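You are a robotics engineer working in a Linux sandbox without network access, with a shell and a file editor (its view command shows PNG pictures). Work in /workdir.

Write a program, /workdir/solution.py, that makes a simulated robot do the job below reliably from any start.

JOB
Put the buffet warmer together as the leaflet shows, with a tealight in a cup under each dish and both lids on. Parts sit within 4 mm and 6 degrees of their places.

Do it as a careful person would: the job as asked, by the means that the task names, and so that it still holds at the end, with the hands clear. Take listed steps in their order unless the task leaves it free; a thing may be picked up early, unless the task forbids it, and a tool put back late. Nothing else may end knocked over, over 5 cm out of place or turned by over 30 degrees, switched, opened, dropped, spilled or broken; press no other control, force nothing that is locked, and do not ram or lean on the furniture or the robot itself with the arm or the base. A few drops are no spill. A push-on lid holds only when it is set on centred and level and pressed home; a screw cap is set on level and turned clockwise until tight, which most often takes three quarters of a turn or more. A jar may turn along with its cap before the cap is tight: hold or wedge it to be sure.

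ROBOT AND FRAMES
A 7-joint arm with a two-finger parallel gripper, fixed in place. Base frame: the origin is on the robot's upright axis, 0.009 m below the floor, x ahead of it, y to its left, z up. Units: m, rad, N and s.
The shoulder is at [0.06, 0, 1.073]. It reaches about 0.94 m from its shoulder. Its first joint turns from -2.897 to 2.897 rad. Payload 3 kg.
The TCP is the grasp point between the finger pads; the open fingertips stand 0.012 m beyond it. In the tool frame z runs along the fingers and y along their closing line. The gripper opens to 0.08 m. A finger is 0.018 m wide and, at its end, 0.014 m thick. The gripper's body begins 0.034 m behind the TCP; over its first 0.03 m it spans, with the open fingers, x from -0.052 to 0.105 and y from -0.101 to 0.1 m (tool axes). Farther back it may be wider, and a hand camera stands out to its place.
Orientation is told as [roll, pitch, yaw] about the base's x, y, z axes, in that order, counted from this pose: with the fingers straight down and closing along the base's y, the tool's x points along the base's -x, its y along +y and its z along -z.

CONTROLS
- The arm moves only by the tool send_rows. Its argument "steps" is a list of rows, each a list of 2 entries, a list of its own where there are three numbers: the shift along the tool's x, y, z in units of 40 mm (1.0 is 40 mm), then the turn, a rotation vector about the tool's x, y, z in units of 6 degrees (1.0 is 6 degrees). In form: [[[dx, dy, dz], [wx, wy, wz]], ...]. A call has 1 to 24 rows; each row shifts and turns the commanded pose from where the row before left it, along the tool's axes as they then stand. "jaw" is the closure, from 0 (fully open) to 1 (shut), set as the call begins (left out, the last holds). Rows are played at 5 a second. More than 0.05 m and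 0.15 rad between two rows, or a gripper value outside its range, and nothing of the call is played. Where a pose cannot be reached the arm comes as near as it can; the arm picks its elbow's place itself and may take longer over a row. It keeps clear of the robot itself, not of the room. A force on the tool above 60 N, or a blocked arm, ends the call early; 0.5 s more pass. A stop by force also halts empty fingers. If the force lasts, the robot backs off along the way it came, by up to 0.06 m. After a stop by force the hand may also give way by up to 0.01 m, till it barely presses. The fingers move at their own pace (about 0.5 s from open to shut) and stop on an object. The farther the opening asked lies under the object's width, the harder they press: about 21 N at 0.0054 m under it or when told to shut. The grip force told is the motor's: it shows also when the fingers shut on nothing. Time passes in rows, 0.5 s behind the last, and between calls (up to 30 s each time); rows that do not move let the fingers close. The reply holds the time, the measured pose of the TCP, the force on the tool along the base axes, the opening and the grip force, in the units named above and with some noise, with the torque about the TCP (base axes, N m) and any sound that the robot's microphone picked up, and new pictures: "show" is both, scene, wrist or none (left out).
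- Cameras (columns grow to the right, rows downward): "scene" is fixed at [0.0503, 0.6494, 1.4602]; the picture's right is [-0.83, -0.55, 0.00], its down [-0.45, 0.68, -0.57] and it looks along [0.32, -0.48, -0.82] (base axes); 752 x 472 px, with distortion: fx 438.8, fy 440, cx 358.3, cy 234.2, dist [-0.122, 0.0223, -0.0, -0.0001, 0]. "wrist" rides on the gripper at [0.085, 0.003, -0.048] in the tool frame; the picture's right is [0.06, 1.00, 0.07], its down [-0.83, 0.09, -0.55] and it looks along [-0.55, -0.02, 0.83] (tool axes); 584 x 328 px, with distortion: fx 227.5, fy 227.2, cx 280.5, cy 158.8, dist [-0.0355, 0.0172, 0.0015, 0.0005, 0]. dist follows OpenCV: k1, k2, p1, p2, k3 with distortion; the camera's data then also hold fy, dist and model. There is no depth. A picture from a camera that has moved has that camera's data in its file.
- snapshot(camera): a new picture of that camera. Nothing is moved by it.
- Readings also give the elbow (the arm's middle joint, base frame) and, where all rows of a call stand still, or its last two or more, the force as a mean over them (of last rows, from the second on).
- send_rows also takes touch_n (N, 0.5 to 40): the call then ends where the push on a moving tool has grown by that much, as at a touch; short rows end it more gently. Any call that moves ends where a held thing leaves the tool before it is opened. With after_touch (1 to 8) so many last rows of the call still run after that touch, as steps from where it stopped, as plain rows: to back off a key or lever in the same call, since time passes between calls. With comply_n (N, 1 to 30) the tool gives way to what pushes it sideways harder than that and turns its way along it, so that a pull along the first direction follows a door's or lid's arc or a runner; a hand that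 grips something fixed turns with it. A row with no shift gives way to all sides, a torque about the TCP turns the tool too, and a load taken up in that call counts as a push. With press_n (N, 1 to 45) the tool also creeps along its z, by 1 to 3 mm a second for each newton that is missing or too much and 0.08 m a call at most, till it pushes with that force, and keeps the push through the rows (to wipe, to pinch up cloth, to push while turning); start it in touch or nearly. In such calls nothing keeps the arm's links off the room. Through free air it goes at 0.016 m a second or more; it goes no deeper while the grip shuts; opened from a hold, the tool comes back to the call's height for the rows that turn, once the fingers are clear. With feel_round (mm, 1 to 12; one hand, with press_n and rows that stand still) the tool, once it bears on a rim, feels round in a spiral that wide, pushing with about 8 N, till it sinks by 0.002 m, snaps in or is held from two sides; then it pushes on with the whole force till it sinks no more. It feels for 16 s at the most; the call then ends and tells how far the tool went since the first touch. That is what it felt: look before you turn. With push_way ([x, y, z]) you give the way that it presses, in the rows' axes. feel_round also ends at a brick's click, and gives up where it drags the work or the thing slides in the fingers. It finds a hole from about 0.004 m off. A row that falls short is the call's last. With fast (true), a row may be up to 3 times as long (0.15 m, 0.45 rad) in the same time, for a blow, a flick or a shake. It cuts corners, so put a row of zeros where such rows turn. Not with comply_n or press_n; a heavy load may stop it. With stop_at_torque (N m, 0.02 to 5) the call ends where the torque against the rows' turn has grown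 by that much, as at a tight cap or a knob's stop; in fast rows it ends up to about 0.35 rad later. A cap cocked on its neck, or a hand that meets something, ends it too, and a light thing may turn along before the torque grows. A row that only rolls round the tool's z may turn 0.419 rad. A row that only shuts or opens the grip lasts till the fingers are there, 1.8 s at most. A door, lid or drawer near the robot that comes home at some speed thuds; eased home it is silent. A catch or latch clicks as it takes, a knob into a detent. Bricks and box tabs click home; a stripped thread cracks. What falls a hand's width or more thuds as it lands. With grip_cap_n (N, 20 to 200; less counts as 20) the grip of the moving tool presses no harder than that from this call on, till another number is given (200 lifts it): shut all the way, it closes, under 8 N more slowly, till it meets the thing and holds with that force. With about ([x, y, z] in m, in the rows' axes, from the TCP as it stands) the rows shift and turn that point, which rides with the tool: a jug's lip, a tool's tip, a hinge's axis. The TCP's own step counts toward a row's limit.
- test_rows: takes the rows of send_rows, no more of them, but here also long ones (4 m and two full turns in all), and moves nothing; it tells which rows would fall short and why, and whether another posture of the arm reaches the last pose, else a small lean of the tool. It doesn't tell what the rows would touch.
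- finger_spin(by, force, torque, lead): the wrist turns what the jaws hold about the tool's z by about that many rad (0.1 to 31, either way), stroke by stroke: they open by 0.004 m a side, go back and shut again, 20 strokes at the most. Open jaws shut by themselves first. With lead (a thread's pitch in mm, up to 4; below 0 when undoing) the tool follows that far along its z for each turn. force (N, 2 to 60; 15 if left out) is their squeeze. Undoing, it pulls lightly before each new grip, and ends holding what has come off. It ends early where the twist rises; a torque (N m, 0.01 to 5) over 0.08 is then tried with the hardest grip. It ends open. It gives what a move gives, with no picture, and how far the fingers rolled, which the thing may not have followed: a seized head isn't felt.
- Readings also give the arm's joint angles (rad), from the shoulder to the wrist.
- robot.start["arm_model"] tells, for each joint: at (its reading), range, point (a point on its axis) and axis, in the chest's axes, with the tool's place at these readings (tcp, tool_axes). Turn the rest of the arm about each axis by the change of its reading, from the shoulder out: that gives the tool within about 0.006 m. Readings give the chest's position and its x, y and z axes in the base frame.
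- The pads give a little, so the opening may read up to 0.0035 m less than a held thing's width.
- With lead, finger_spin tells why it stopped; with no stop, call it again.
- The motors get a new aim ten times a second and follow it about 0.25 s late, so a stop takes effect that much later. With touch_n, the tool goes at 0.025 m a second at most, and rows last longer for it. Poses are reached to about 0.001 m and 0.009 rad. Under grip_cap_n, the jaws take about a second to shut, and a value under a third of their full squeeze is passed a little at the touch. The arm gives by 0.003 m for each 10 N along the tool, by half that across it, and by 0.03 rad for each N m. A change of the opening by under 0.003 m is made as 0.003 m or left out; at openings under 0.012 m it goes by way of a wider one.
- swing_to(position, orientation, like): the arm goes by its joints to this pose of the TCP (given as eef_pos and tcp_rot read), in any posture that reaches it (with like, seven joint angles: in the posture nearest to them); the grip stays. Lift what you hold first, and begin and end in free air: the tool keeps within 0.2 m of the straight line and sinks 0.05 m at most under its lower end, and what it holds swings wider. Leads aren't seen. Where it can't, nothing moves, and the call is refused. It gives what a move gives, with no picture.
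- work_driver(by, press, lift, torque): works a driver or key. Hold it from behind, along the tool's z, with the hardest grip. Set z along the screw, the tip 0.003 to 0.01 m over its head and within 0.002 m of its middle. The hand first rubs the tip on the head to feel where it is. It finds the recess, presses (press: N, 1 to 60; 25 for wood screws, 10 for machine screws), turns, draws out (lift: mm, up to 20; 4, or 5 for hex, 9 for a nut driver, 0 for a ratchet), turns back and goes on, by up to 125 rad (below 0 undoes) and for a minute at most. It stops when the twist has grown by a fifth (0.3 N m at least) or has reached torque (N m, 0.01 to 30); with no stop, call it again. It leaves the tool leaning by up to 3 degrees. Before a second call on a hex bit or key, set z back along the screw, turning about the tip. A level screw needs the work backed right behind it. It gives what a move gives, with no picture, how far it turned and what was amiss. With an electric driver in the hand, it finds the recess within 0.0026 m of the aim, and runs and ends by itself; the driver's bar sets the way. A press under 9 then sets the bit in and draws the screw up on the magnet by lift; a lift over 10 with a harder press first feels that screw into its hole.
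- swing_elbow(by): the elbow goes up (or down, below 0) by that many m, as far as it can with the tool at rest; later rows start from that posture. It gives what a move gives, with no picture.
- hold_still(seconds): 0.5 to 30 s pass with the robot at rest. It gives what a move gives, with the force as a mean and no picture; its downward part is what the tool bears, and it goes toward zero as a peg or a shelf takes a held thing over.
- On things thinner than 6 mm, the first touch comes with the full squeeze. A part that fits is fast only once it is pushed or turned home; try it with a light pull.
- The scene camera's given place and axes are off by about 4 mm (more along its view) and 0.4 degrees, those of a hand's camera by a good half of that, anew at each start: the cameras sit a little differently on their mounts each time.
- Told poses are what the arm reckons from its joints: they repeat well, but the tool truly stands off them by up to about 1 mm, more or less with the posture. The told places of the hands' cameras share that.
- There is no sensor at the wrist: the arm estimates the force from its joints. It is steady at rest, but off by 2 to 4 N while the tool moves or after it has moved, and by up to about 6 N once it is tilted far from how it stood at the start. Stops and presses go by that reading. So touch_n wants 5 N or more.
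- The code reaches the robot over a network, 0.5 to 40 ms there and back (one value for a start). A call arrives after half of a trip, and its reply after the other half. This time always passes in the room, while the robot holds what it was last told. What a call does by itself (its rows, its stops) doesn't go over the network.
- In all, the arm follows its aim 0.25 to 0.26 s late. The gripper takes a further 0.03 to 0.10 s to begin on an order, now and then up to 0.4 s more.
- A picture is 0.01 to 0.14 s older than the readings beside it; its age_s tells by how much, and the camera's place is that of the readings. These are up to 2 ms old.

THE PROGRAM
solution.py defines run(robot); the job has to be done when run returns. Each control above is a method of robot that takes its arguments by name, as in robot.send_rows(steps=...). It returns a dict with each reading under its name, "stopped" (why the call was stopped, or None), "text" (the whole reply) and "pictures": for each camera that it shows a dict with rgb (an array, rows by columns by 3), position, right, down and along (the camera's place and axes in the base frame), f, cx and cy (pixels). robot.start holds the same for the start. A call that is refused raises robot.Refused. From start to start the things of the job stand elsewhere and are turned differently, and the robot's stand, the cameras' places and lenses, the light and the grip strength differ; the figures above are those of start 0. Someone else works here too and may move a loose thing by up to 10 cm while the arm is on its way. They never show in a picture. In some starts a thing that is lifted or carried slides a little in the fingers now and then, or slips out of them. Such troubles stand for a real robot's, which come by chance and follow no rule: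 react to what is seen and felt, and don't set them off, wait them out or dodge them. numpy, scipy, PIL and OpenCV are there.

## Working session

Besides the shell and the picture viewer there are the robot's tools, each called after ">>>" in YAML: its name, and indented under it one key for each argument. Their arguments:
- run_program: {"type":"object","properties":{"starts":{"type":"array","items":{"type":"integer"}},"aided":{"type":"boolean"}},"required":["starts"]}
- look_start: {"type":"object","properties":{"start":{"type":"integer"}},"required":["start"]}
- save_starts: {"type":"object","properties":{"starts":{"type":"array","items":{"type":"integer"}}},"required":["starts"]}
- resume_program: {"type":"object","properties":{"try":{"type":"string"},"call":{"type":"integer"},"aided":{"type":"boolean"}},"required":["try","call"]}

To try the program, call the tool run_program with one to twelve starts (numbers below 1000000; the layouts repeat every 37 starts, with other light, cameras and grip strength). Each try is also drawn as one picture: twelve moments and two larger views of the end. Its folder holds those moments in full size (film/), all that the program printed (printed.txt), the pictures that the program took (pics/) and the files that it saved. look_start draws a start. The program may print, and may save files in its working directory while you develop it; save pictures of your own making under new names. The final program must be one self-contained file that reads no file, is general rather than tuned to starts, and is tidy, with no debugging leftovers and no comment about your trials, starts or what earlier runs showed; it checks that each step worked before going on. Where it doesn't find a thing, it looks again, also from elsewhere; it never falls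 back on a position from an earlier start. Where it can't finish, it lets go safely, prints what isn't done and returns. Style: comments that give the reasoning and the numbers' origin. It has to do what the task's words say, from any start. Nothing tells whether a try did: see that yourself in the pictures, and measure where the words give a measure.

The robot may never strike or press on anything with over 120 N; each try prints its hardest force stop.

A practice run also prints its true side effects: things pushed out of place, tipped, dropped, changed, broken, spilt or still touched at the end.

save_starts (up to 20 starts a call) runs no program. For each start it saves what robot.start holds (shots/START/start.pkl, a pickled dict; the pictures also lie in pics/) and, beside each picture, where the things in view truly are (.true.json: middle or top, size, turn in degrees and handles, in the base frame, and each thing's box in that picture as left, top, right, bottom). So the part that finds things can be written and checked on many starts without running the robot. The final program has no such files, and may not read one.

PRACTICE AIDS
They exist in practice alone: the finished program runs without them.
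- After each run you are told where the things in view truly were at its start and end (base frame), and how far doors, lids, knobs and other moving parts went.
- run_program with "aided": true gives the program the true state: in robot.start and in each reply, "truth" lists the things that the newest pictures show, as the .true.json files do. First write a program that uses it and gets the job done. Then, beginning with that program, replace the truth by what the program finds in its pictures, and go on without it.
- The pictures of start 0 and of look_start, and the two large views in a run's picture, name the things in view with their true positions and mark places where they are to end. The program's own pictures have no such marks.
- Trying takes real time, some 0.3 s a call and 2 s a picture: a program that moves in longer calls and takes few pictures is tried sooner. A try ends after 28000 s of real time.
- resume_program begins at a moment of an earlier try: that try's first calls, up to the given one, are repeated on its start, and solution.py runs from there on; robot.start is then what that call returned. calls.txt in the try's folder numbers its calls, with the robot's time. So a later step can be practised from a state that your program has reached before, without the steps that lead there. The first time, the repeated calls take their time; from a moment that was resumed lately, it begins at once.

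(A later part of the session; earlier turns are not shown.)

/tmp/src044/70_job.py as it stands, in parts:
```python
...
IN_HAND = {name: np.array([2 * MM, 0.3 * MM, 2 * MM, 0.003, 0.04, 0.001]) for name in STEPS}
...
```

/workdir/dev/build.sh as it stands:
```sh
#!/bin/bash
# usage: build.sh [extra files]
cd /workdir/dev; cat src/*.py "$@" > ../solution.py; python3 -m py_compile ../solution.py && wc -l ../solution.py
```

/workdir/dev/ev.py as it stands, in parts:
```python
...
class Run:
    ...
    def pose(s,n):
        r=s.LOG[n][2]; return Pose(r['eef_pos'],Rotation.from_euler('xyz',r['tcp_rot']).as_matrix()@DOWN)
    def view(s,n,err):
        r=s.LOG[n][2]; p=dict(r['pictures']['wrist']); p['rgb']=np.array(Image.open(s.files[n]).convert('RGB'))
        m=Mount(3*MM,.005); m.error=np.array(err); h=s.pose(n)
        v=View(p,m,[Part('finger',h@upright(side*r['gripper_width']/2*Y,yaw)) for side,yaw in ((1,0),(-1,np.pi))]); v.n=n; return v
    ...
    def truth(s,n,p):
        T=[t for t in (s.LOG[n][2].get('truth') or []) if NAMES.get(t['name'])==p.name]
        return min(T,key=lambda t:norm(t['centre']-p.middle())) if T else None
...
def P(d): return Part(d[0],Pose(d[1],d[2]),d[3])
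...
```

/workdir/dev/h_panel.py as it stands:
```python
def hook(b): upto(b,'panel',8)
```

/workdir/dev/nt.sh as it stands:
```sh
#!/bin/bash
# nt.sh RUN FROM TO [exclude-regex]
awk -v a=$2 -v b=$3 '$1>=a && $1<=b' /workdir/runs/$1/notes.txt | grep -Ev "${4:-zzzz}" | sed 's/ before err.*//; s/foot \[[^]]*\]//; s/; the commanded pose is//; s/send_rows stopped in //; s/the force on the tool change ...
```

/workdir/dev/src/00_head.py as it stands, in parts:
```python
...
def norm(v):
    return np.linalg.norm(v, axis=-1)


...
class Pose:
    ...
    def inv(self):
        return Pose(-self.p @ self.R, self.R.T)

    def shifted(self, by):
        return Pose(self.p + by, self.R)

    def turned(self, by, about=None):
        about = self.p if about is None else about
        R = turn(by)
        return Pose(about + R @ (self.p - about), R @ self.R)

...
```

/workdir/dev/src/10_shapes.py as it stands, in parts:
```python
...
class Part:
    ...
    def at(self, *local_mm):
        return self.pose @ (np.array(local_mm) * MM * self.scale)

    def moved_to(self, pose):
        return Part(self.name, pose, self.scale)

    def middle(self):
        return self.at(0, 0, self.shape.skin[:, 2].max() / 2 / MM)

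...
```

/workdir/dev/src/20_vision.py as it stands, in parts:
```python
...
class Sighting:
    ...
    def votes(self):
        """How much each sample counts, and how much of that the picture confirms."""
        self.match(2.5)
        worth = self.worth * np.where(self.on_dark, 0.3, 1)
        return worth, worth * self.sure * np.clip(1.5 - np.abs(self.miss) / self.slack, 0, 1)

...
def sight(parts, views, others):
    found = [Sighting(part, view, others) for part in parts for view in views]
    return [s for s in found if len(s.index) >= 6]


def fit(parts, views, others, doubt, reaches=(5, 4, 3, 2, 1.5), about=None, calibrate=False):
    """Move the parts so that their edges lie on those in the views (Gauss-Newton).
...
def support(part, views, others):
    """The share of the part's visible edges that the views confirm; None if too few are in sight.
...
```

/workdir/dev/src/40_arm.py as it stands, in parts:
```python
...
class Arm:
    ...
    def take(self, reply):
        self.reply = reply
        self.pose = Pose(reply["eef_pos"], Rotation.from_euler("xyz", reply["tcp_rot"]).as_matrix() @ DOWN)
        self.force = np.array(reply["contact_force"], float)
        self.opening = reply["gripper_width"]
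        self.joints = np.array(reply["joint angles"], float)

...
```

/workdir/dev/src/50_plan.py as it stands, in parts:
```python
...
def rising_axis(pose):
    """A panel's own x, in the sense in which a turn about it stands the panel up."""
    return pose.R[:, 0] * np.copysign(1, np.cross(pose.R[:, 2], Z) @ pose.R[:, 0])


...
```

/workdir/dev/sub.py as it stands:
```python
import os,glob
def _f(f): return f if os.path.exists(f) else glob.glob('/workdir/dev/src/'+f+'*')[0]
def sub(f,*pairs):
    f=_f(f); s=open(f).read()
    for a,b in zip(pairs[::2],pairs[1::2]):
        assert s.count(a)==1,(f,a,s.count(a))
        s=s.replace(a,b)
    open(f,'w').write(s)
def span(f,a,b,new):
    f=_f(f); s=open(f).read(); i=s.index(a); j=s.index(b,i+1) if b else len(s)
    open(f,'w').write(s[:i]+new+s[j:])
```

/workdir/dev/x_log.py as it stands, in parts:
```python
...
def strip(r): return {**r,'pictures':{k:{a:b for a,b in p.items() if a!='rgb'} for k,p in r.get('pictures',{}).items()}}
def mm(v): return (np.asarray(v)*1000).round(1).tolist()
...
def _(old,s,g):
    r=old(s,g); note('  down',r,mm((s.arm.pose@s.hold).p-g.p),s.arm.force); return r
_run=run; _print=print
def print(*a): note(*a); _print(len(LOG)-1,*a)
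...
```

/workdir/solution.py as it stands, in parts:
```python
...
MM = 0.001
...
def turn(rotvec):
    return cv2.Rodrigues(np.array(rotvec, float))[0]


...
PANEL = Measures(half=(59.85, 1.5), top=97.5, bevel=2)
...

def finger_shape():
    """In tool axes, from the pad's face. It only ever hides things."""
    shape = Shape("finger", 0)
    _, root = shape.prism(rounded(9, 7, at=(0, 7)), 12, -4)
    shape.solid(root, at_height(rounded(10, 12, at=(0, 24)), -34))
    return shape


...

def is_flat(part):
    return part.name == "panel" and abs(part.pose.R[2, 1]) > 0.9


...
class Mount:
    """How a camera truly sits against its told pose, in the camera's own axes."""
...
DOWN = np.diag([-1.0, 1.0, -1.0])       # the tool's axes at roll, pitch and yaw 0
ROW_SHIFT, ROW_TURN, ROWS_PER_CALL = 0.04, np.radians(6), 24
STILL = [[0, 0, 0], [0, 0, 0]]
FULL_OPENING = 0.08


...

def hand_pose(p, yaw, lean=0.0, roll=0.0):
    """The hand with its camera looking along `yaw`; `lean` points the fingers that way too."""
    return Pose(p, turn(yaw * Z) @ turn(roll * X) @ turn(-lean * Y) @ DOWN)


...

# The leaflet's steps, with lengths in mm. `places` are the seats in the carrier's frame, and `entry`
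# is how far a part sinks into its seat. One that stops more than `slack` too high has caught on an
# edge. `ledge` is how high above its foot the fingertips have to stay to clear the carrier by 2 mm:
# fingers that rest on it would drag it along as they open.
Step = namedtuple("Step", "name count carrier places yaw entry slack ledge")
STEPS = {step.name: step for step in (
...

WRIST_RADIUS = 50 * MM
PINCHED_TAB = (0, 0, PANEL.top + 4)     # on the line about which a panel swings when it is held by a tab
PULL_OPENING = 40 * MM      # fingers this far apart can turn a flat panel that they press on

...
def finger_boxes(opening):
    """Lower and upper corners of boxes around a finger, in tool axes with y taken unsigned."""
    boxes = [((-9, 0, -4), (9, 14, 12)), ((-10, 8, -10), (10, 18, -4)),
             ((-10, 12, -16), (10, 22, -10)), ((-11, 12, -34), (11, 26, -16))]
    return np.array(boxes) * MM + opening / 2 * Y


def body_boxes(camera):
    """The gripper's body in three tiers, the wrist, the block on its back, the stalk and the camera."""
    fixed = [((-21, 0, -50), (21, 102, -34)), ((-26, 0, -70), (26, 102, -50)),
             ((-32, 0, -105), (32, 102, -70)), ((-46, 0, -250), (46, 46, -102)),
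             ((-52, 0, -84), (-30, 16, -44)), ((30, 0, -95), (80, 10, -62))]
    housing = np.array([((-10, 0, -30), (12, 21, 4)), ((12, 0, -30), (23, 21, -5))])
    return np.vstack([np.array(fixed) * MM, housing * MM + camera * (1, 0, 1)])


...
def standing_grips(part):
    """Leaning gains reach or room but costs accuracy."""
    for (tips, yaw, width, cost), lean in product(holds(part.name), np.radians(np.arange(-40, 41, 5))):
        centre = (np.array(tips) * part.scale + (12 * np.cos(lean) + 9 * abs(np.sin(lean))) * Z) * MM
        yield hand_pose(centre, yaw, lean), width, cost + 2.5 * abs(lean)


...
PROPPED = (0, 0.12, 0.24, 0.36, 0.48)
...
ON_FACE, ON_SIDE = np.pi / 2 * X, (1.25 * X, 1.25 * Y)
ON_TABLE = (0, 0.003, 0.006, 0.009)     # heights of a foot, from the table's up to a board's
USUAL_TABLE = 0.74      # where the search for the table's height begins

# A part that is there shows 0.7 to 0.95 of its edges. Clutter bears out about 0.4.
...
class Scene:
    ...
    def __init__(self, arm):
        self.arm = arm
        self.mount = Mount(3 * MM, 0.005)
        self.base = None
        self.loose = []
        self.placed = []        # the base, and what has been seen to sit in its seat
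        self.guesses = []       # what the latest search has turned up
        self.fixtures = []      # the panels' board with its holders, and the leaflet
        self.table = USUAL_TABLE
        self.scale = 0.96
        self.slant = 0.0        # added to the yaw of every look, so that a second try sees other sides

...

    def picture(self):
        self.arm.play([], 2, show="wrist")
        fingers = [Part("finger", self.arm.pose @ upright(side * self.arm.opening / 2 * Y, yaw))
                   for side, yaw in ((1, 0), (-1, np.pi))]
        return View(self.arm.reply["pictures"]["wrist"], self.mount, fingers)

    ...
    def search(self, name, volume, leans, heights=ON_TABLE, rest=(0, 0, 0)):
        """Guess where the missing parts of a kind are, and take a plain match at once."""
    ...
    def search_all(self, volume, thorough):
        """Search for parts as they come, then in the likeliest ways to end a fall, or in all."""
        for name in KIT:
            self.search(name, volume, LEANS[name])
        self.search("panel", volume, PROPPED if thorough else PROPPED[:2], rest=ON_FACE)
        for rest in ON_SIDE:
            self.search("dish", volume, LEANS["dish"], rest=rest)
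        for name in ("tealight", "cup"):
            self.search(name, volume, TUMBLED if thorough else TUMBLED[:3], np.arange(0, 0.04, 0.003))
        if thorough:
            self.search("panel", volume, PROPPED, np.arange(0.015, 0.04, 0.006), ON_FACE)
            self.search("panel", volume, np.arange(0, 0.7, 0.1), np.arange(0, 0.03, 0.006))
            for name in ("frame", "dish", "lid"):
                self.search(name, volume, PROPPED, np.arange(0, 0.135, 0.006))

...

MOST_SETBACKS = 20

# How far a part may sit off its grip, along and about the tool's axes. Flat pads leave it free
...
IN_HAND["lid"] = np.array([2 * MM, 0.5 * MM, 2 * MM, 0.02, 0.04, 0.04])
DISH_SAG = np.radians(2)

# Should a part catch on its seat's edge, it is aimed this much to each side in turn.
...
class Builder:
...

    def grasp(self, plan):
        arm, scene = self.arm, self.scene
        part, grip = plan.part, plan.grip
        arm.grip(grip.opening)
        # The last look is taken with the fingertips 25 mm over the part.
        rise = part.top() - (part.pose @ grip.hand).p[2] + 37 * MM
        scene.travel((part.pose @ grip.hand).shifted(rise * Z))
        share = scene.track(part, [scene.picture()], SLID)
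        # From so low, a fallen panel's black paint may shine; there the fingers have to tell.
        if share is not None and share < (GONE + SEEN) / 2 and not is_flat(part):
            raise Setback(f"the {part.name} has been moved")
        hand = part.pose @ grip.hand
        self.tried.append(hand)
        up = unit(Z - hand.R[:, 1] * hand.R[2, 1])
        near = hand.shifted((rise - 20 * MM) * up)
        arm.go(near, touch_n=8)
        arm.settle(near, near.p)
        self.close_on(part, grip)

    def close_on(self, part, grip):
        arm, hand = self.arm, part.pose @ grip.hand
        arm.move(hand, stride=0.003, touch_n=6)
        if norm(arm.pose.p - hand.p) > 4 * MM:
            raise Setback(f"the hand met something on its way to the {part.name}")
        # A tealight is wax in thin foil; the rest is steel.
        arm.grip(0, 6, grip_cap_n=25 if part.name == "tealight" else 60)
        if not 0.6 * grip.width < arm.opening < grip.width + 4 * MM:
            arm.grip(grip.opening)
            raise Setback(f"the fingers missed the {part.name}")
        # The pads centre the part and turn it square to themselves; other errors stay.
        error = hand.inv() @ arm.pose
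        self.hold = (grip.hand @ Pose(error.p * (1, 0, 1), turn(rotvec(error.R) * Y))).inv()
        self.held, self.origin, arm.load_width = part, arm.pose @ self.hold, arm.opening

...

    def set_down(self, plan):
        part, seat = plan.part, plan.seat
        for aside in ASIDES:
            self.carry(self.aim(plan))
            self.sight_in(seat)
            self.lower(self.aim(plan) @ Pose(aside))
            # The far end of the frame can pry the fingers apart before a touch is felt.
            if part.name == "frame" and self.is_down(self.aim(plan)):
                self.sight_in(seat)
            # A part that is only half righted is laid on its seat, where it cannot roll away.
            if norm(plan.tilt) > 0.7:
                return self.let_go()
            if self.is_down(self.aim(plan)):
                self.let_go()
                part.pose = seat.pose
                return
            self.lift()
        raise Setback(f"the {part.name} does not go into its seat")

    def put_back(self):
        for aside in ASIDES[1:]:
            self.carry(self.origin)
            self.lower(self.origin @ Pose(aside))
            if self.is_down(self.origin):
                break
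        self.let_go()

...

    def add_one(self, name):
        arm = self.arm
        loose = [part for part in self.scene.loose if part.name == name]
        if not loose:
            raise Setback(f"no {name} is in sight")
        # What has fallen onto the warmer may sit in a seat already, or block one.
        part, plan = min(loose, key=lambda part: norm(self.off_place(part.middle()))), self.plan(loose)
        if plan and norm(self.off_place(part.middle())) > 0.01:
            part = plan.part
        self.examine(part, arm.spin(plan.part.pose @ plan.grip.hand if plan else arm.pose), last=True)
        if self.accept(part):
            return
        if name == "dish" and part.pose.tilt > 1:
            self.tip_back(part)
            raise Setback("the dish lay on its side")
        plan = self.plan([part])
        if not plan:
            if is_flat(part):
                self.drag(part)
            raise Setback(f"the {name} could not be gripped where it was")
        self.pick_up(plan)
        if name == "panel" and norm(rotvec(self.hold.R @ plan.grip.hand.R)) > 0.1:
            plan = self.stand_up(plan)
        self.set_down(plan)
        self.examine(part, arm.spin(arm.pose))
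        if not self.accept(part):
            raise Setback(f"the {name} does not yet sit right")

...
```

```bash
cd /workdir/dev; cat > /tmp/e.py <<'E'
from sub import *
import glob
sub('10','''def finger_shape():
    """In tool axes, from the pad's face. It only ever hides things."""''','''def finger_shape():
    """In tool axes, from the pad's face: 18 by 14 mm at its end, as the robot's data say. It only hides things."""''',
'''def is_flat(part):
    return''','''def is_flat(part):
    """Is it a panel that lies within 25 degrees of flat on its face?"""
    return''')
sub('40','''ROW_SHIFT, ROW_TURN, ROWS_PER_CALL = 0.04, np.radians(6), 24
STILL = [[0, 0, 0], [0, 0, 0]]
FULL_OPENING = 0.08
''','''# The units and limits of `send_rows`.
ROW_SHIFT, ROW_TURN, ROWS_PER_CALL, FULL_OPENING = 0.04, np.radians(6), 24, 0.08
STILL = [[0, 0, 0], [0, 0, 0]]
''',
'''def hand_pose(p, yaw, lean=0.0, roll=0.0):''','''def hand_pose(p, yaw, lean=0.0):''',
''' @ turn(roll * X)''','')
sub('50','''# The leaflet's steps, with lengths in mm. `places` are the seats in the carrier's frame, and `entry`
# is how far a part sinks into its seat. One that stops more than `slack` too high has caught on an
# edge. `ledge` is how high above its foot the fingertips have to stay to clear the carrier by 2 mm:
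# fingers that rest on it would drag it along as they open.
''','''# The leaflet's steps, with lengths in mm that follow from the parts' measures. `places` are the seats
# in the carrier's frame, and `entry` is how far a part sinks into its seat. One that stops more than
# `slack` too high has caught on an edge. `ledge` is how high above its foot the fingertips have to
# stay to clear the carrier by 2 mm: fingers that rest on it would drag it along as they open.
''',
'''WRIST_RADIUS = 50 * MM
PINCHED_TAB = (0, 0, PANEL.top + 4)     # on the line about which a panel swings when it is held by a tab
PULL_OPENING = 40 * MM      # fingers''','''WRIST_RADIUS = 50 * MM                  # of the wrist's housings, as pictures of the arm show them
PINCHED_TAB = (0, 0, PANEL.top + 4)     # on the line about which a panel swings when it is held by a tab
PULL_OPENING = 40 * MM                  # fingers''',
'''    """Lower and upper corners of boxes around a finger, in tool axes with y taken unsigned."""
''','''    """Lower and upper corners of boxes around a finger, in tool axes with y taken unsigned.

    The fingertip is as the robot's data give it; from there the finger slants outward to the body.
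    """
''',
'''    """The gripper's body in three tiers, the wrist, the block on its back, the stalk and the camera."""
''','''    """The gripper's body in three tiers, the wrist, the block on its back, the stalk and the camera.

    The robot's data give the span of all of them, pictures of the hand how it is shared out.
    """
''',
'''    """Leaning gains reach or room but costs accuracy."""''','''    """Each hold with the hand leaning more or less, which gains reach or room but costs accuracy."""''')
sub('60','''USUAL_TABLE = 0.74      # where the search for the table's height begins
''','''USUAL_TABLE = 0.74      # a dining table's height; the search for the true one begins here
''',
'''        self.mount = Mount(3 * MM, 0.005)
''','''        self.mount = Mount(3 * MM, 0.005)   # a good half of the fixed camera's 4 mm and 0.4 degrees
''',
'''        self.scale = 0.96
''','''        self.scale = 0.96       # of a middling kit, until this one's has been measured
''',
'''    def picture(self):
        self.arm.play''','''    def picture(self):
        # A picture may be 0.14 s older than the readings, so the arm comes to rest first.
        self.arm.play''',
'''            self.search("panel", volume, PROPPED, np.arange(0.015, 0.04, 0.006), ON_FACE)
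''','''            # A panel may lie on the holders or stand askew in them; the rest may lie as high as the frame.
            self.search("panel", volume, PROPPED, np.arange(0.015, 0.04, 0.006), ON_FACE)
''')
sub('70','''MOST_SETBACKS = 20
''','''MOST_SETBACKS = 20      # about two for each part
''',
'''DISH_SAG = np.radians(2)
''','''DISH_SAG = np.radians(2)    # by which its weight, 50 mm beside the pads, tips a dish in the pinch
''',
'''    def grasp(self, plan):
''','''    def grasp(self, plan):
        """Go to the part, make sure that it is still there, and close the fingers on it."""
''',
'''    def close_on(self, part, grip):
''','''    def close_on(self, part, grip):
        """Go the last bit by feel; the opening then tells whether the part is between the fingers."""
''',
'''    def set_down(self, plan):
''','''    def set_down(self, plan):
        """Put the held part into its seat. It is let go only once it has gone all the way down."""
''',
'''    def put_back(self):
''','''    def put_back(self):
        """Set the held part down where it was taken from."""
''',
'''    def add_one(self, name):
''','''    def add_one(self, name):
        """Put one more part of this kind into its seat, and see that it sits there."""
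''')
for p in sorted(glob.glob('src/*.py')):
    s=open(p).read().strip('\n')+('\n' if '70' in p else '\n\n\n'); open(p,'w').write(s)
E
PYTHONPATH=. python3 /tmp/e.py; ./build.sh; cat > lint.py <<'E'
import ast,builtins,re,collections
s=open('/workdir/solution.py').read(); t=ast.parse(s)
loads=collections.Counter(n.id for n in ast.walk(t) if isinstance(n,ast.Name) and isinstance(n.ctx,ast.Load))
attrs=collections.Counter(n.attr for n in ast.walk(t) if isinstance(n,ast.Attribute) and isinstance(n.ctx,ast.Load))
stores={n.id for n in ast.walk(t) if isinstance(n,ast.Name) and isinstance(n.ctx,ast.Store)}
defs={n.name for n in ast.walk(t) if isinstance(n,(ast.FunctionDef,ast.ClassDef))}
args={a.arg for n in ast.walk(t) if isinstance(n,ast.arguments) for a in n.args+n.kwonlyargs+[x for x in (n.vararg,n.kwarg) if x]}
imps={(a.asname or a.name) for n in ast.walk(t) if isinstance(n,(ast.Import,ast.ImportFrom)) for a in n.names}
print('undefined',set(loads)-stores-defs-args-imps-set(dir(builtins)))
print('unused',[d for d in defs|imps|stores if not loads[d] and not attrs[d]])
print('unused attrs',{n.attr for n in ast.walk(t) if isinstance(n,ast.Attribute) and isinstance(n.ctx,ast.Store)}-set(attrs))
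for f in ast.walk(t):
    if isinstance(f,ast.FunctionDef):
        L={n.id for n in ast.walk(f) if isinstance(n,ast.Name) and isinstance(n.ctx,ast.Load)}
        S={n.id for n in ast.walk(f) if isinstance(n,ast.Name) and isinstance(n.ctx,ast.Store)}|{a.arg for a in f.args.args}
        if S-L-{'_','self'}: print(f.name,S-L-{'_','self'})
print('blank runs',[s[:m.start()].count('\n') for m in re.finditer(r'\n{4,}',s)],'trailing',len(re.findall(r' +\n',s)))
print([l for l in s.split('\n') if re.search(r'truth|trial run|earlier run|start \d|debug|open\(|pickle',l)])
E
python3 lint.py; awk 'length>120' ../solution.py; grep -n "hand_pose(.*,.*,.*,.*)" ../solution.py; grep -n -B3 -A2 "^# ------" ../solution.py | grep -c ""; head -5 x_log.py; tail -c 200 ../solution.py
```

```text
2103 ../solution.py
undefined {'why'}
unused ['run', '_', '__init__', '__matmul__']
unused attrs {'force'}
blank runs [] trailing 0
[]
1102:        yield hand_pose(centre, yaw, lean), width, cost + 2.5 * abs(lean)
1411:        hand = hand_pose(target, out + np.clip(wrap(yaw - out - 0.8) + 0.8 + self.slant, -1.6, 3.2), lean)
1852:            self.scene.travel(arm.drawn_in(hand_pose(arm.pose.p + 0.07 * Z, yaw, np.copysign(0.35, to_foot))), panel)
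1964:        strokes = [[hand_pose(top + by * MM * back, yaw, lean) for by in (-28, 30)]
55

# ---- dev logging
import sys,pickle,time,traceback
np.set_printoptions(suppress=True,linewidth=200,precision=4)
NAMES={'warmer base':'base','top frame':'frame','side panel':'panel','burner cup':'cup','tealight':'tealight','small steel dish':'dish','small steel lid':'lid'}
opped, because {why}. Not done: {left or 'setting the top straight'}.")
    try:
        builder.withdraw()
    except robot.Refused as why:
        print(f"The hand could not be taken clear: {why}")
```

```bash
cd /workdir/dev; cat > /tmp/e.py <<'E'
from sub import *
sub('40','''        self.force = np.array(reply["contact_force"], float)
''','')
E
PYTHONPATH=. python3 /tmp/e.py; sed -i "s/s\.arm\.force/s.arm.reply['contact_force']/" x_log.py; ./build.sh x_log.py x_resume.py h_panel.py
```

```text
2206 ../solution.py
```

>>> resume_program:
  try: "036_start119"
  call: 210
  aided: true

```text
start 119: the program ran to its end; ended at 837 s after 211 calls; force stops 0; side effects: warmer lid0 is still touched; picture: runs/045_start119/film.png
truly, at the start (base frame, m): warmer base middle [0.453, 0.59, 0.75], turned -33.0 degrees; top frame middle [0.331, 0.457, 0.751], turned -49.0 degrees; side panel middle [0.603, 0.409, 0.795], turned 142.0 degrees; burner cup middle [0.648, 0.22, 0.745], turned -99.0 degrees; tealight middle [0.515, 0.304, 0.756], turned -153.0 degrees; small steel dish middle [0.177, 0.805, 0.769], turned -127.0 degrees; small steel lid middle [0.283, 0.666, 0.761], turned -65.0 degrees; side panel middle [0.623, 0.457, 0.795], turned 147.0 degrees; burner cup middle [0.729, 0.334, 0.745], turned -117.0 degrees; tealight middle [0.588, 0.286, 0.756], turned -156.0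 degrees; small steel dish middle [0.043, 0.723, 0.769], turned 83.0 degrees; small steel lid middle [0.146, 0.622, 0.761], turned -58.0 degrees; slotted board middle [0.568, 0.363, 0.749], turned -34.0 degrees
truly, at the end (base frame, m): warmer base middle [0.453, 0.59, 0.75], turned -33.0 degrees; top frame middle [0.331, 0.457, 0.751], turned -49.0 degrees; side panel middle [0.582, 0.381, 0.757], turned 145.0 degrees; burner cup middle [0.497, 0.561, 0.753], turned -51.0 degrees; tealight middle [0.411, 0.619, 0.761], turned -139.0 degrees; small steel dish middle [0.177, 0.805, 0.769], turned -127.0 degrees; small steel lid middle [0.284, 0.669, 0.761], turned -66.0 degrees; side panel middle [0.354, 0.656, 0.765], turned -123.0 degrees; burner cup middle [0.41, 0.619, 0.753], turned -64.0 degrees; tealight middle [0.497, 0.56, 0.761], turned -160.0 degrees; small steel dish middle [0.043, 0.723, 0.769], turned 83.0 degrees; small steel lid middle [0.146, 0.622, 0.761], turned -58.0 degrees; serving board middle [0.142, 0.721, 0.742], turned -51.0 degrees; buffet warmer leaflet middle [0.685, 0.743, 0.87], turned -46.0 degrees; slotted board middle [0.568, 0.363, 0.749], turned -34.0 degrees
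46 Setback: a panel is not where it should be.
71 Setback: the hand met something on its way to the panel.
93 Setback: the hand met something on its way to the panel.
114 Setback: the hand met something on its way to the panel.
136 Setback: the hand met something on its way to the panel.
163 Setback: the hand met something on its way to the panel.
189 Setback: the hand met something on its way to the panel.
211 Setback: the hand met something on its way to the panel.
Traceback (most recent call last):
  File "solution.py", line 2198, in run
    try: hook(b); judge(spy)
         ~~~~^^^
  File "solution.py", line 2206, in hook
    def hook(b): upto(b,'panel',8)
                 ~~~~^^^^^^^^^^^^^
  File "solution.py", line 2205, in upto
    b.build(); b.withdraw()
    ~~~~~~~^^
  File "solution.py", line 2088, in build
    raise Setback("there were too many setbacks")
<run_path>.Setback: there were too many setbacks
```

```bash
cd /workdir/dev; ./nt.sh 045_start119 0 140 "tealight|cup|frame|STOCK" | head -90; ls ../runs/045_start119/film | head -20
```

```text
 10 track panel 4 0.11 [0.0,0.0,0.0] err [31.6,22.8,83.3] tilt 0.3/84
 10 track panel 4 0.17 [0.0,0.0,0.0] err [12.1,-24.1,31.8] tilt 0.2/84
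 10 stock: missing [] [('panel','err [-0.4,0.1,0.5] tilt 83.5/84'),('panel','err [-0.8,-0.3,0.3] tilt 90.3/90')] 8s
 15 track panel 2 0.95 [-0.0,0.0,-0.0] err [-0.5,0.2,0.6] tilt 83.2/84
 15 PICK panel cost 1.04 [-31.5,5.4,105.2] lean [ 0. 60. -0.] q [ 0.8   0.79  0.    1.66  0.19  0.29 -0.33] ('base',0)
 19 track panel 1 0.83 [-1.0,-0.0,-0.0] err [-1.0,-0.1,0.6] tilt 83.2/84
 27   held 0.0197 26.9 [ 0.724  0.67   0.084  2.066  0.871  0.016 -1.063]
 29   in hand panel [-1.9,0.1,0.2] [ 0.1 -0.7 -0.2]  0.0197 err [1.5,4.1,14.8] tilt 83.9/65
 34   in hand panel [0.0,0.0,-0.0] [ 0.  0. -0.]  0.0197 err [-20.9,14.5,-7.2] tilt 0.1/34
 34 track base 1 0.76 [0.5,-0.1,0.0] err [0.2,-0.7,0.2] tilt 0.1/0
 37   down True [0.3,-0.0,-0.8] [-3.2,1.5,-1.1]
 46 track panel 2 0.19 [0.0,0.0,0.0] err [3.9,-3.7,31.3] tilt 0.0/100
 46 Setback: a panel is not where it should be.
 56 track base 4 0.60 [0.0,0.0,0.0] err [-0.9,0.0,0.2] tilt 0.1/0
 56 stock: missing [] [('panel','err [-1.2,-0.2,-0.1] tilt 100.2/100')] 6s
 61 track panel 2 0.96 [0.0,0.0,0.0] err [-0.8,-0.4,-0.2] tilt 99.7/100
 61 PICK panel cost 2.04 [31.5,7.4,104.3] lean [  0. -60.   0.] q [ 1.38  1.08  0.    1.2  -0.67  1.25 -0.86] ('base',0)
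 65 track panel 1 0.91 [0.0,-0.0,0.0] err [-0.7,-0.4,-0.1] tilt 99.7/100
 71    row 10: touch [0.2915,0.6583,0.7715] [-2.4,1.1,-1.0] 0.0337
 71 Setback: the hand met something on its way to the panel.
 82 stock: missing [] [] 1s
 87 track panel 2 0.89 [-0.0,0.0,0.0] err [-1.1,-0.1,-0.3] tilt 99.9/100
 87 PICK panel cost 3.15 [31.5,7.4,104.3] lean [  0. -60.   0.] q [ 1.39  1.09  0.    1.19 -0.67  1.26 -0.85] ('base',0)
 91 track panel 1 0.91 [0.1,-0.3,0.0] err [-1.0,-0.4,-0.3] tilt 99.9/100
 93    row 10: touch [0.2914,0.6579,0.7714] [-2.7,-0.3,-0.1] 0.034
 93 Setback: the hand met something on its way to the panel.
103 stock: missing [] [] 1s
108 track panel 2 0.95 [0.0,0.0,-0.0] err [-1.0,0.1,-0.4] tilt 99.6/100
108 PICK panel cost 4.11 [31.5,7.4,104.3] lean [  0. -60.   0.] q [ 1.38  1.08  0.    1.2  -0.67  1.25 -0.85] ('base',0)
112 track panel 1 0.92 [0.2,-0.2,0.1] err [-0.8,-0.1,-0.3] tilt 99.6/100
114    row 10: touch [0.2911,0.6589,0.7715] [-2.7,0.8,-0.1] 0.034
114 Setback: the hand met something on its way to the panel.
125 stock: missing [] [] 1s
130 track panel 2 0.94 [0.0,-0.0,-0.0] err [-1.3,-0.6,-0.0] tilt 100.0/100
130 PICK panel cost 5.25 [31.5,7.4,104.3] lean [  0. -60.   0.] q [ 1.39  1.09  0.    1.18 -0.67  1.27 -0.86] ('base',0)
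134 track panel 1 0.85 [0.5,-0.2,0.0] err [-0.8,-0.8,0.0] tilt 100.0/100
136    row 10: touch [0.2913,0.6581,0.7717] [-3.9,0.8,-0.2] 0.0337
136 Setback: the hand met something on its way to the panel.
00_388s.png
01_416s.png
02_462s.png
03_487s.png
04_512s.png
05_570s.png
06_602s.png
07_673s.png
08_709s.png
09_748s.png
10_832s.png
11_837s.png
```

```bash
cd /workdir/dev; ./build.sh x_log.py; cat ev.py; python3 ev.py 045_start119:hand:29 045_start119:hand:34 043_start119:hand:29 045_start119:track:65
```

```text
2179 ../solution.py
from lib import *
from PIL import Image
class Run:
    def __init__(s,run):
        s.dir=f'/workdir/runs/{run}'; s.LOG,s.EV=pickle.load(open(s.dir+'/log.pkl','rb'))
        s.files=dict(zip([n for n,l in enumerate(s.LOG) if 'wrist' in l[2]['pictures']],sorted(glob.glob(s.dir+'/pics/*_wrist.png'),key=lambda f:int(os.path.basename(f).split('_')[0]))))
    def pose(s,n):
        r=s.LOG[n][2]; return Pose(r['eef_pos'],Rotation.from_euler('xyz',r['tcp_rot']).as_matrix()@DOWN)
    def view(s,n,err):
        r=s.LOG[n][2]; p=dict(r['pictures']['wrist']); p['rgb']=np.array(Image.open(s.files[n]).convert('RGB'))
        m=Mount(3*MM,.005); m.error=np.array(err); h=s.pose(n)
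        v=View(p,m,[Part('finger',h@upright(side*r['gripper_width']/2*Y,yaw)) for side,yaw in ((1,0),(-1,np.pi))]); v.n=n; return v
    def event(s,kind,n,name=None):
        return [e for e in s.EV if e[0]==kind and e[1][-1]==n and (name is None or e[2][0]==name)][0]
    def truth(s,n,p):
        T=[t for t in (s.LOG[n][2].get('truth') or []) if NAMES.get(t['name'])==p.name]
        return min(T,key=lambda t:norm(t['centre']-p.middle())) if T else None
if os.path.exists('/workdir/view/ev.png'): os.remove('/workdir/view/ev.png')
def P(d): return Part(d[0],Pose(d[1],d[2]),d[3])
def save(im,name): Image.fromarray(im).save(f'/workdir/view/{name}.png')
if __name__=='__main__':
    ims=[]
    for a in sys.argv[1:]:
        run,kind,n,*nm=a.split(':'); R=Run(run); e=R.event(kind,int(n),*nm); p=P(e[3]); O=[P(d) for d in e[4]]
        for m in e[1]: ims.append(draw(R.view(m,e[5]),[p],O,k=1.5))
    if len(ims)%2: ims.append(ims[0]*0)
    save(np.vstack([np.hstack(ims[i:i+2]) for i in range(0,len(ims),2)]),'ev')
```

View /workdir/view/ev.png

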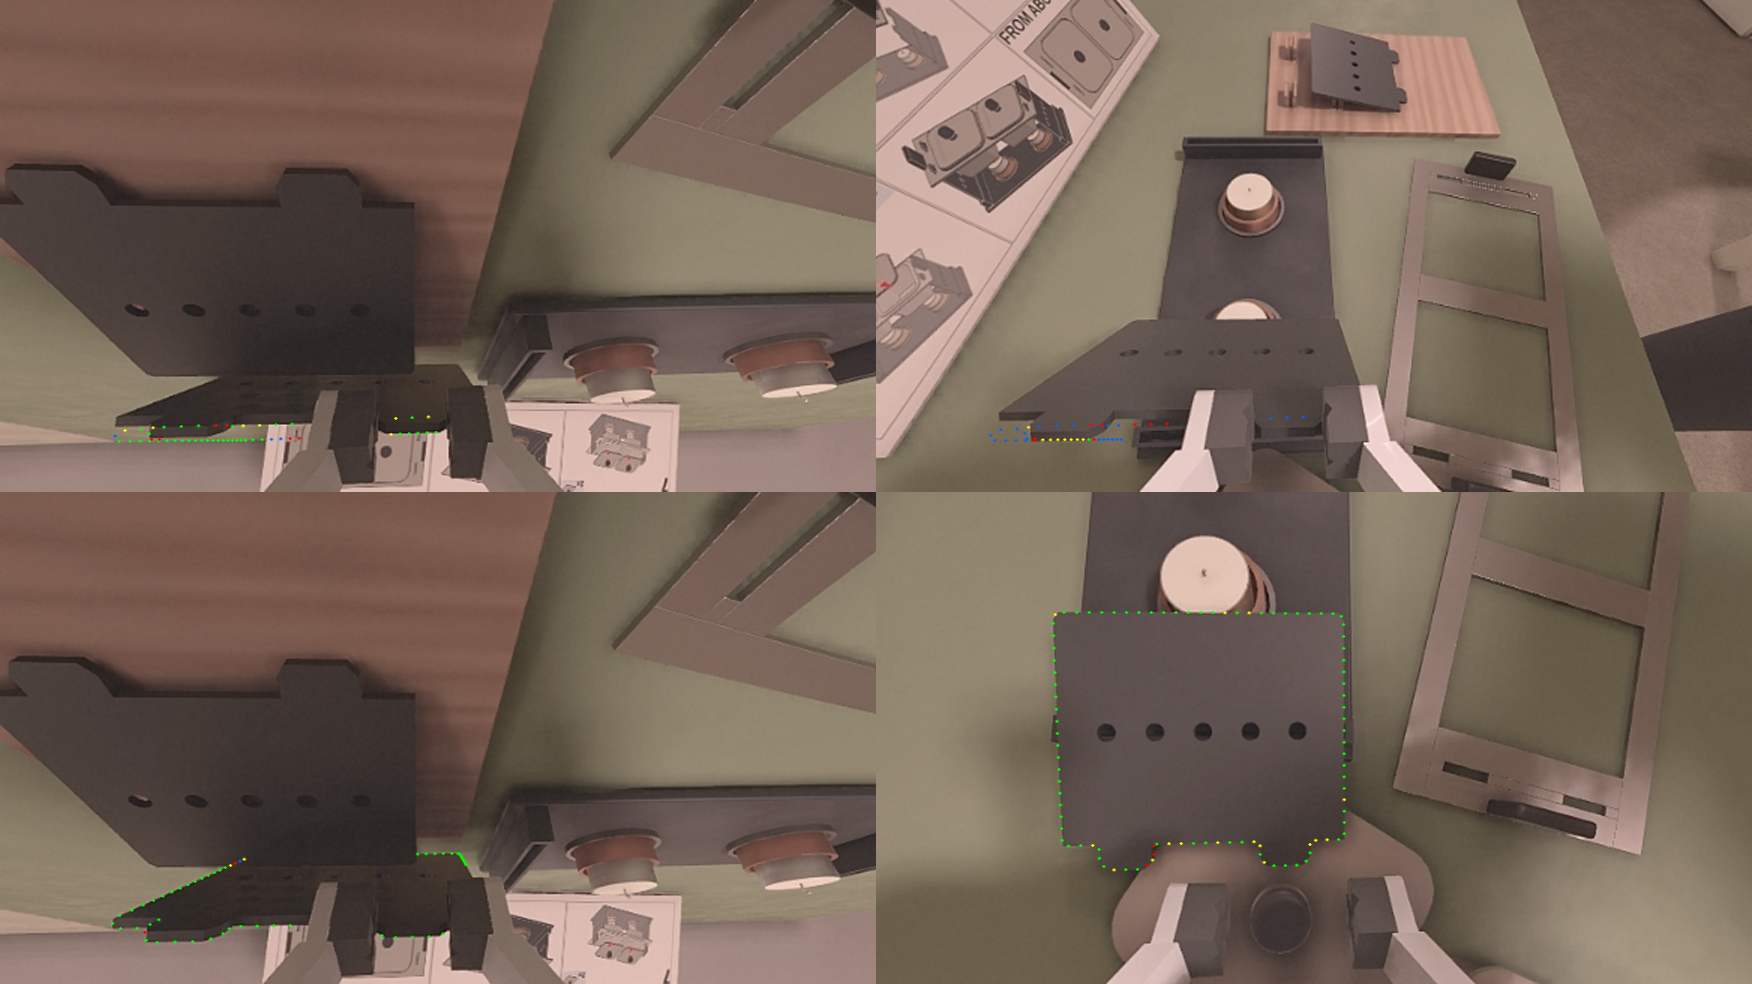

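View /workdir/runs/045_start119/film/11_837s.png

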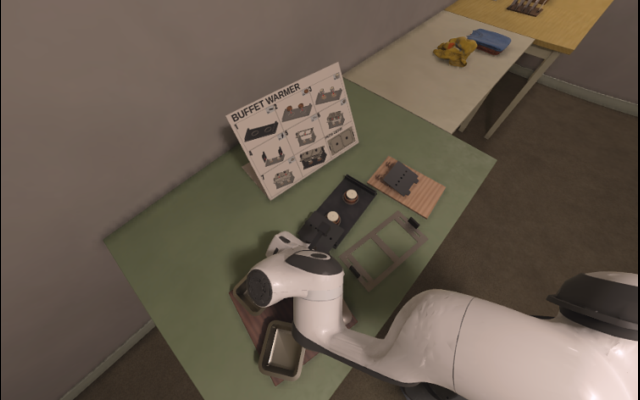

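```bash
cd /workdir/dev; cat > t55.py <<'E'
# tab-held panels: all starts with their support
from ev import *
import time
for d in sorted(glob.glob('/workdir/runs/0[2-4]*')):
    run=os.path.basename(d)
    if not os.path.exists(d+'/notes.txt') or not any('PICK panel' in l and ('31.' in l or '32.' in l or '33.' in l) for l in open(d+'/notes.txt')): continue
    R=Run(run)
    for e in R.EV:
        if e[0]!='hand' or e[2][0]!='panel': continue
        n=e[1][0]; p=P(e[2]); h=R.pose(n)
        if abs((h.inv()@p.pose).R[1,1])>.7: continue
        t=R.truth(n,p)
        if not t: continue
        v=R.view(n,e[5]); O=[P(q) for q in e[4]]; ax=rising_axis(p.pose); res=[]; t0=time.time()
        for sink in (0,.003,.006):
            for sw in np.arange(-.8,max(.8,p.pose.tilt+.15),.05):
                q=p.moved_to(p.pose.turned(sw*ax,p.at(*PINCHED_TAB)).shifted(-sink*Z)); fit([q],[v],O,IN_HAND['panel'],about=h)
                res.append((support(q,[v],O) or 0,sum(s.votes()[1].sum() for s in sight([q],[v],O)),norm(q.middle()-t['centre'])*1e3,sw))
        good=[r for r in res if r[2]<4]; bad=[r for r in res if r[2]>8]
        f=lambda r:'sup %.2f hits %.0f err %.0f sw %.2f'%r if r else '-'
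        print(run,n,'was err %.0f'%(norm(P(e[3]).middle()-t['centre'])*1e3),'| good',f(max(good,default=None)),'| bad',f(max(bad,default=None)),'| most',f(max(res,key=lambda r:r[0]*r[1])),flush=True)
E
python3 t55.py 2>&1 | sed 's/_start/:/' | tail -70
```

```text
028:45 264 was err 1 | good sup 0.92 hits 49 err 1 sw 0.00 | bad sup 0.65 hits 35 err 20 sw 0.40 | most sup 0.92 hits 49 err 1 sw 0.00
028:45 267 was err 2 | good sup 0.94 hits 44 err 1 sw 0.00 | bad sup 0.75 hits 30 err 21 sw -0.45 | most sup 0.94 hits 44 err 1 sw 0.00
028:45 430 was err 1 | good sup 0.86 hits 96 err 1 sw 0.30 | bad sup 0.61 hits 50 err 9 sw 0.50 | most sup 0.86 hits 96 err 1 sw 0.30
028:45 504 was err 0 | good sup 0.86 hits 97 err 0 sw 0.30 | bad sup 0.59 hits 50 err 8 sw 0.45 | most sup 0.86 hits 97 err 0 sw 0.30
028:45 581 was err 1 | good sup 0.93 hits 38 err 1 sw 0.00 | bad sup 0.68 hits 35 err 18 sw 0.45 | most sup 0.93 hits 38 err 1 sw 0.00
028:45 584 was err 0 | good sup 0.90 hits 27 err 0 sw 0.00 | bad sup 0.78 hits 33 err 20 sw 0.40 | most sup 0.61 hits 54 err 54 sw 1.20
028:45 625 was err 1 | good sup 0.92 hits 84 err 1 sw 0.25 | bad sup 0.64 hits 52 err 13 sw 0.55 | most sup 0.92 hits 84 err 1 sw 0.25
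028:45 677 was err 1 | good sup 0.90 hits 28 err 1 sw 0.00 | bad sup 0.74 hits 26 err 13 sw 0.25 | most sup 0.63 hits 48 err 50 sw 1.10
028:45 680 was err 1 | good sup 0.92 hits 29 err 1 sw 0.00 | bad sup 0.70 hits 21 err 20 sw -0.45 | most sup 0.92 hits 29 err 1 sw 0.00
028:45 724 was err 1 | good sup 0.93 hits 83 err 1 sw 0.20 | bad sup 0.65 hits 54 err 17 sw 0.65 | most sup 0.93 hits 83 err 1 sw 0.20
028:45 773 was err 1 | good sup 0.89 hits 28 err 1 sw 0.00 | bad sup 0.73 hits 31 err 20 sw 0.35 | most sup 0.55 hits 55 err 51 sw 1.15
028:45 776 was err 1 | good sup 0.91 hits 29 err 0 sw 0.00 | bad sup 0.75 hits 29 err 14 sw 0.30 | most sup 0.63 hits 48 err 53 sw 1.25
028:45 821 was err 1 | good sup 0.95 hits 61 err 0 sw -0.05 | bad sup 0.71 hits 47 err 8 sw 0.20 | most sup 0.95 hits 61 err 0 sw -0.05
028:45 824 was err 2 | good sup 0.94 hits 61 err 1 sw 0.00 | bad sup 0.59 hits 51 err 20 sw 0.45 | most sup 0.94 hits 61 err 1 sw 0.00
030:45 28 was err 0 | good sup 0.95 hits 60 err 1 sw 0.00 | bad sup 0.64 hits 30 err 13 sw -0.35 | most sup 0.95 hits 60 err 1 sw 0.00
030:45 31 was err 1 | good sup 0.95 hits 63 err 1 sw 0.00 | bad sup 0.61 hits 60 err 21 sw 0.50 | most sup 0.95 hits 63 err 1 sw 0.00
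031:81 274 was err 2 | good sup 0.89 hits 47 err 1 sw 0.00 | bad sup 0.59 hits 29 err 12 sw -0.25 | most sup 0.89 hits 47 err 1 sw 0.00
031:81 277 was err 3 | good sup 0.90 hits 32 err 3 sw -0.15 | bad sup 0.64 hits 22 err 8 sw 0.15 | most sup 0.90 hits 32 err 3 sw -0.15
033:89 270 was err 0 | good sup 0.93 hits 74 err 1 sw 0.00 | bad sup 0.44 hits 25 err 10 sw 0.30 | most sup 0.93 hits 74 err 1 sw 0.00
033:89 273 was err 0 | good sup 0.87 hits 66 err 0 sw -0.10 | bad sup 0.60 hits 42 err 9 sw 0.30 | most sup 0.87 hits 66 err 0 sw -0.10
035:93 96 was err 9 | good sup 0.69 hits 33 err 1 sw 0.00 | bad sup 0.69 hits 31 err 9 sw -0.15 | most sup 0.69 hits 33 err 1 sw 0.00
035:93 99 was err 6 | good sup 0.75 hits 37 err 1 sw 0.35 | bad sup 0.72 hits 23 err 35 sw -0.50 | most sup 0.75 hits 37 err 1 sw 0.35
035:93 102 was err 2 | good sup 0.81 hits 39 err 2 sw 0.15 | bad sup 0.72 hits 23 err 35 sw -0.70 | most sup 0.81 hits 39 err 2 sw 0.15
035:93 165 was err 1 | good sup 0.89 hits 85 err 1 sw 0.00 | bad sup 0.43 hits 33 err 33 sw 0.70 | most sup 0.89 hits 85 err 1 sw 0.00
035:93 170 was err 1 | good sup 0.94 hits 64 err 0 sw 0.05 | bad sup 0.44 hits 31 err 32 sw -0.75 | most sup 0.94 hits 64 err 0 sw -0.10
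036:119 237 was err 1 | good sup 0.70 hits 48 err 4 sw 0.25 | bad sup 0.70 hits 28 err 13 sw 0.00 | most sup 0.70 hits 48 err 4 sw 0.25
036:119 239 was err 33 | good sup 0.98 hits 83 err 1 sw 0.70 | bad sup 0.54 hits 39 err 8 sw 1.05 | most sup 0.98 hits 83 err 1 sw 0.70
036:119 241 was err 32 | good sup 0.98 hits 84 err 1 sw 0.70 | bad sup 0.59 hits 40 err 10 sw 1.05 | most sup 0.98 hits 84 err 1 sw 0.70
036:119 267 was err 1 | good sup 0.81 hits 49 err 1 sw 0.25 | bad sup 0.46 hits 23 err 9 sw 0.55 | most sup 0.81 hits 49 err 1 sw 0.25
036:119 269 was err 1 | good sup 0.95 hits 59 err 1 sw 0.65 | bad sup 0.52 hits 26 err 9 sw 0.95 | most sup 0.95 hits 59 err 1 sw 0.65
036:119 271 was err 1 | good sup 0.98 hits 65 err 1 sw 0.00 | bad sup 0.51 hits 29 err 9 sw 0.25 | most sup 0.98 hits 65 err 1 sw 0.00
036:119 275 was err 1 | good sup 0.95 hits 53 err 1 sw -0.10 | bad sup 0.54 hits 38 err 11 sw 0.25 | most sup 0.95 hits 53 err 1 sw -0.10
036:119 280 was err 1 | good sup 0.98 hits 55 err 1 sw 0.15 | bad sup 0.52 hits 38 err 11 sw -0.30 | most sup 0.98 hits 55 err 1 sw 0.15
036:119 342 was err 1 | good sup 0.86 hits 26 err 2 sw 0.35 | bad sup 0.69 hits 19 err 16 sw 0.05 | most sup 0.85 hits 27 err 1 sw 0.30
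036:119 345 was err 45 | good sup 0.96 hits 53 err 1 sw 0.95 | bad sup 0.57 hits 23 err 8 sw 1.20 | most sup 0.96 hits 53 err 1 sw 0.95
036:119 347 was err 61 | good sup 0.97 hits 75 err 1 sw 1.45 | bad sup 0.55 hits 29 err 38 sw 0.55 | most sup 0.97 hits 75 err 1 sw 1.45
036:119 423 was err 1 | good sup 0.94 hits 88 err 1 sw 0.15 | bad sup 0.51 hits 43 err 11 sw 0.00 | most sup 0.94 hits 88 err 1 sw 0.15
036:119 455 was err 1 | good sup 0.94 hits 90 err 1 sw 0.25 | bad sup 0.55 hits 42 err 16 sw 0.65 | most sup 0.94 hits 90 err 1 sw 0.25
036:119 487 was err 1 | good sup 0.95 hits 90 err 1 sw 0.35 | bad sup 0.55 hits 38 err 30 sw -0.40 | most sup 0.95 hits 90 err 1 sw 0.35
036:119 490 was err 1 | good sup 0.98 hits 82 err 0 sw 1.05 | bad sup 0.46 hits 25 err 9 sw 1.15 | most sup 0.98 hits 82 err 0 sw 1.05
036:119 492 was err 1 | good sup 0.83 hits 49 err 1 sw -0.05 | bad sup 0.44 hits 24 err 10 sw 0.25 | most sup 0.83 hits 49 err 1 sw -0.05
039:119 62 was err 1 | good sup 0.92 hits 37 err 1 sw 0.30 | bad sup 0.76 hits 29 err 10 sw 0.00 | most sup 0.76 hits 47 err 3 sw 0.20
039:119 111 was err 1 | good sup 0.78 hits 49 err 1 sw 0.40 | bad sup 0.65 hits 36 err 12 sw 0.00 | most sup 0.78 hits 49 err 1 sw 0.40
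039:119 113 was err 1 | good sup 0.98 hits 84 err 1 sw 0.55 | bad sup 0.49 hits 32 err 14 sw 1.00 | most sup 0.98 hits 84 err 1 sw 0.55
039:119 115 was err 1 | good sup 0.98 hits 83 err 1 sw 0.15 | bad sup 0.56 hits 36 err 17 sw 0.40 | most sup 0.98 hits 84 err 1 sw -0.05
039:119 169 was err 0 | good sup 0.92 hits 25 err 3 sw 0.50 | bad sup 0.67 hits 17 err 14 sw 0.10 | most sup 0.92 hits 25 err 3 sw 0.50
039:119 172 was err 1 | good sup 0.98 hits 52 err 1 sw 0.65 | bad sup 0.41 hits 26 err 20 sw 1.00 | most sup 0.98 hits 52 err 1 sw 0.65
039:119 174 was err 1 | good sup 0.95 hits 53 err 1 sw 0.25 | bad sup 0.70 hits 27 err 13 sw -0.05 | most sup 0.95 hits 53 err 1 sw 0.25
039:119 177 was err 1 | good sup 0.82 hits 34 err 1 sw 0.10 | bad sup 0.52 hits 20 err 10 sw -0.25 | most sup 0.82 hits 34 err 1 sw 0.10
039:119 209 was err 1 | good sup 0.95 hits 58 err 1 sw 0.30 | bad sup 0.47 hits 26 err 18 sw -0.20 | most sup 0.95 hits 58 err 1 sw 0.30
039:119 211 was err 1 | good sup 0.94 hits 76 err 1 sw 0.20 | bad sup 0.50 hits 29 err 28 sw -0.55 | most sup 0.94 hits 76 err 1 sw 0.20
039:119 213 was err 1 | good sup 0.93 hits 85 err 1 sw 0.00 | bad sup 0.51 hits 36 err 47 sw 1.05 | most sup 0.93 hits 85 err 1 sw 0.00
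039:119 244 was err 1 | good sup 0.92 hits 52 err 1 sw 0.10 | bad sup 0.49 hits 26 err 9 sw -0.20 | most sup 0.92 hits 52 err 1 sw 0.10
039:119 247 was err 1 | good sup 0.91 hits 44 err 1 sw 0.05 | bad sup 0.41 hits 18 err 9 sw -0.25 | most sup 0.91 hits 44 err 1 sw 0.05
039:119 295 was err 1 | good sup 0.94 hits 92 err 1 sw 0.25 | bad sup 0.53 hits 40 err 11 sw 0.55 | most sup 0.94 hits 92 err 1 sw 0.25
040:119 29 was err 1 | good sup 0.74 hits 38 err 3 sw 0.40 | bad sup 0.66 hits 26 err 13 sw 0.10 | most sup 0.70 hits 50 err 1 sw 0.30
040:119 119 was err 1 | good sup 0.93 hits 29 err 1 sw 0.25 | bad sup 0.72 hits 20 err 16 sw -0.05 | most sup 0.92 hits 30 err 2 sw 0.35
040:119 121 was err 1 | good sup 0.92 hits 28 err 1 sw 0.80 | bad sup 0.62 hits 12 err 14 sw 0.55 | most sup 0.92 hits 28 err 1 sw 0.80
040:119 123 was err 0 | good sup 0.97 hits 78 err 0 sw 0.45 | bad sup 0.51 hits 27 err 33 sw -0.35 | most sup 0.97 hits 78 err 0 sw 0.45
040:119 126 was err 1 | good sup 0.97 hits 56 err 1 sw -0.05 | bad sup 0.45 hits 24 err 34 sw 0.75 | most sup 0.97 hits 56 err 1 sw -0.05
040:119 215 was err 25 | good - | bad sup 0.62 hits 50 err 14 sw 0.15 | most sup 0.62 hits 50 err 14 sw 0.15
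043:119 29 was err 2 | good sup 0.91 hits 45 err 2 sw 0.40 | bad sup 0.56 hits 30 err 12 sw 0.00 | most sup 0.91 hits 45 err 2 sw 0.40
043:119 32 was err 0 | good sup 0.96 hits 49 err 0 sw 0.35 | bad sup 0.36 hits 18 err 26 sw -0.45 | most sup 0.96 hits 49 err 0 sw 0.35
043:119 34 was err 0 | good sup 0.94 hits 36 err 0 sw 0.00 | bad sup 0.46 hits 11 err 25 sw 0.60 | most sup 0.94 hits 36 err 0 sw 0.00
043:119 66 was err 1 | good sup 0.87 hits 28 err 1 sw 0.35 | bad sup 0.73 hits 20 err 17 sw -0.05 | most sup 0.87 hits 28 err 1 sw 0.35
043:119 68 was err 2 | good sup 0.85 hits 38 err 2 sw 0.75 | bad sup 0.63 hits 14 err 12 sw 0.55 | most sup 0.85 hits 38 err 2 sw 0.75
043:119 70 was err 1 | good sup 0.97 hits 74 err 1 sw 0.40 | bad sup 0.53 hits 29 err 31 sw -0.40 | most sup 0.97 hits 74 err 1 sw 0.40
043:119 73 was err 0 | good sup 0.97 hits 56 err 0 sw -0.10 | bad sup 0.43 hits 29 err 27 sw -0.65 | most sup 0.97 hits 56 err 0 sw -0.10
045:119 29 was err 15 | good sup 0.69 hits 43 err 1 sw 0.35 | bad sup 0.80 hits 42 err 15 sw -0.05 | most sup 0.80 hits 42 err 15 sw -0.05
045:119 34 was err 26 | good sup 0.93 hits 52 err 1 sw -0.60 | bad sup 0.46 hits 16 err 28 sw 0.00 | most sup 0.93 hits 52 err 1 sw -0.60
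```

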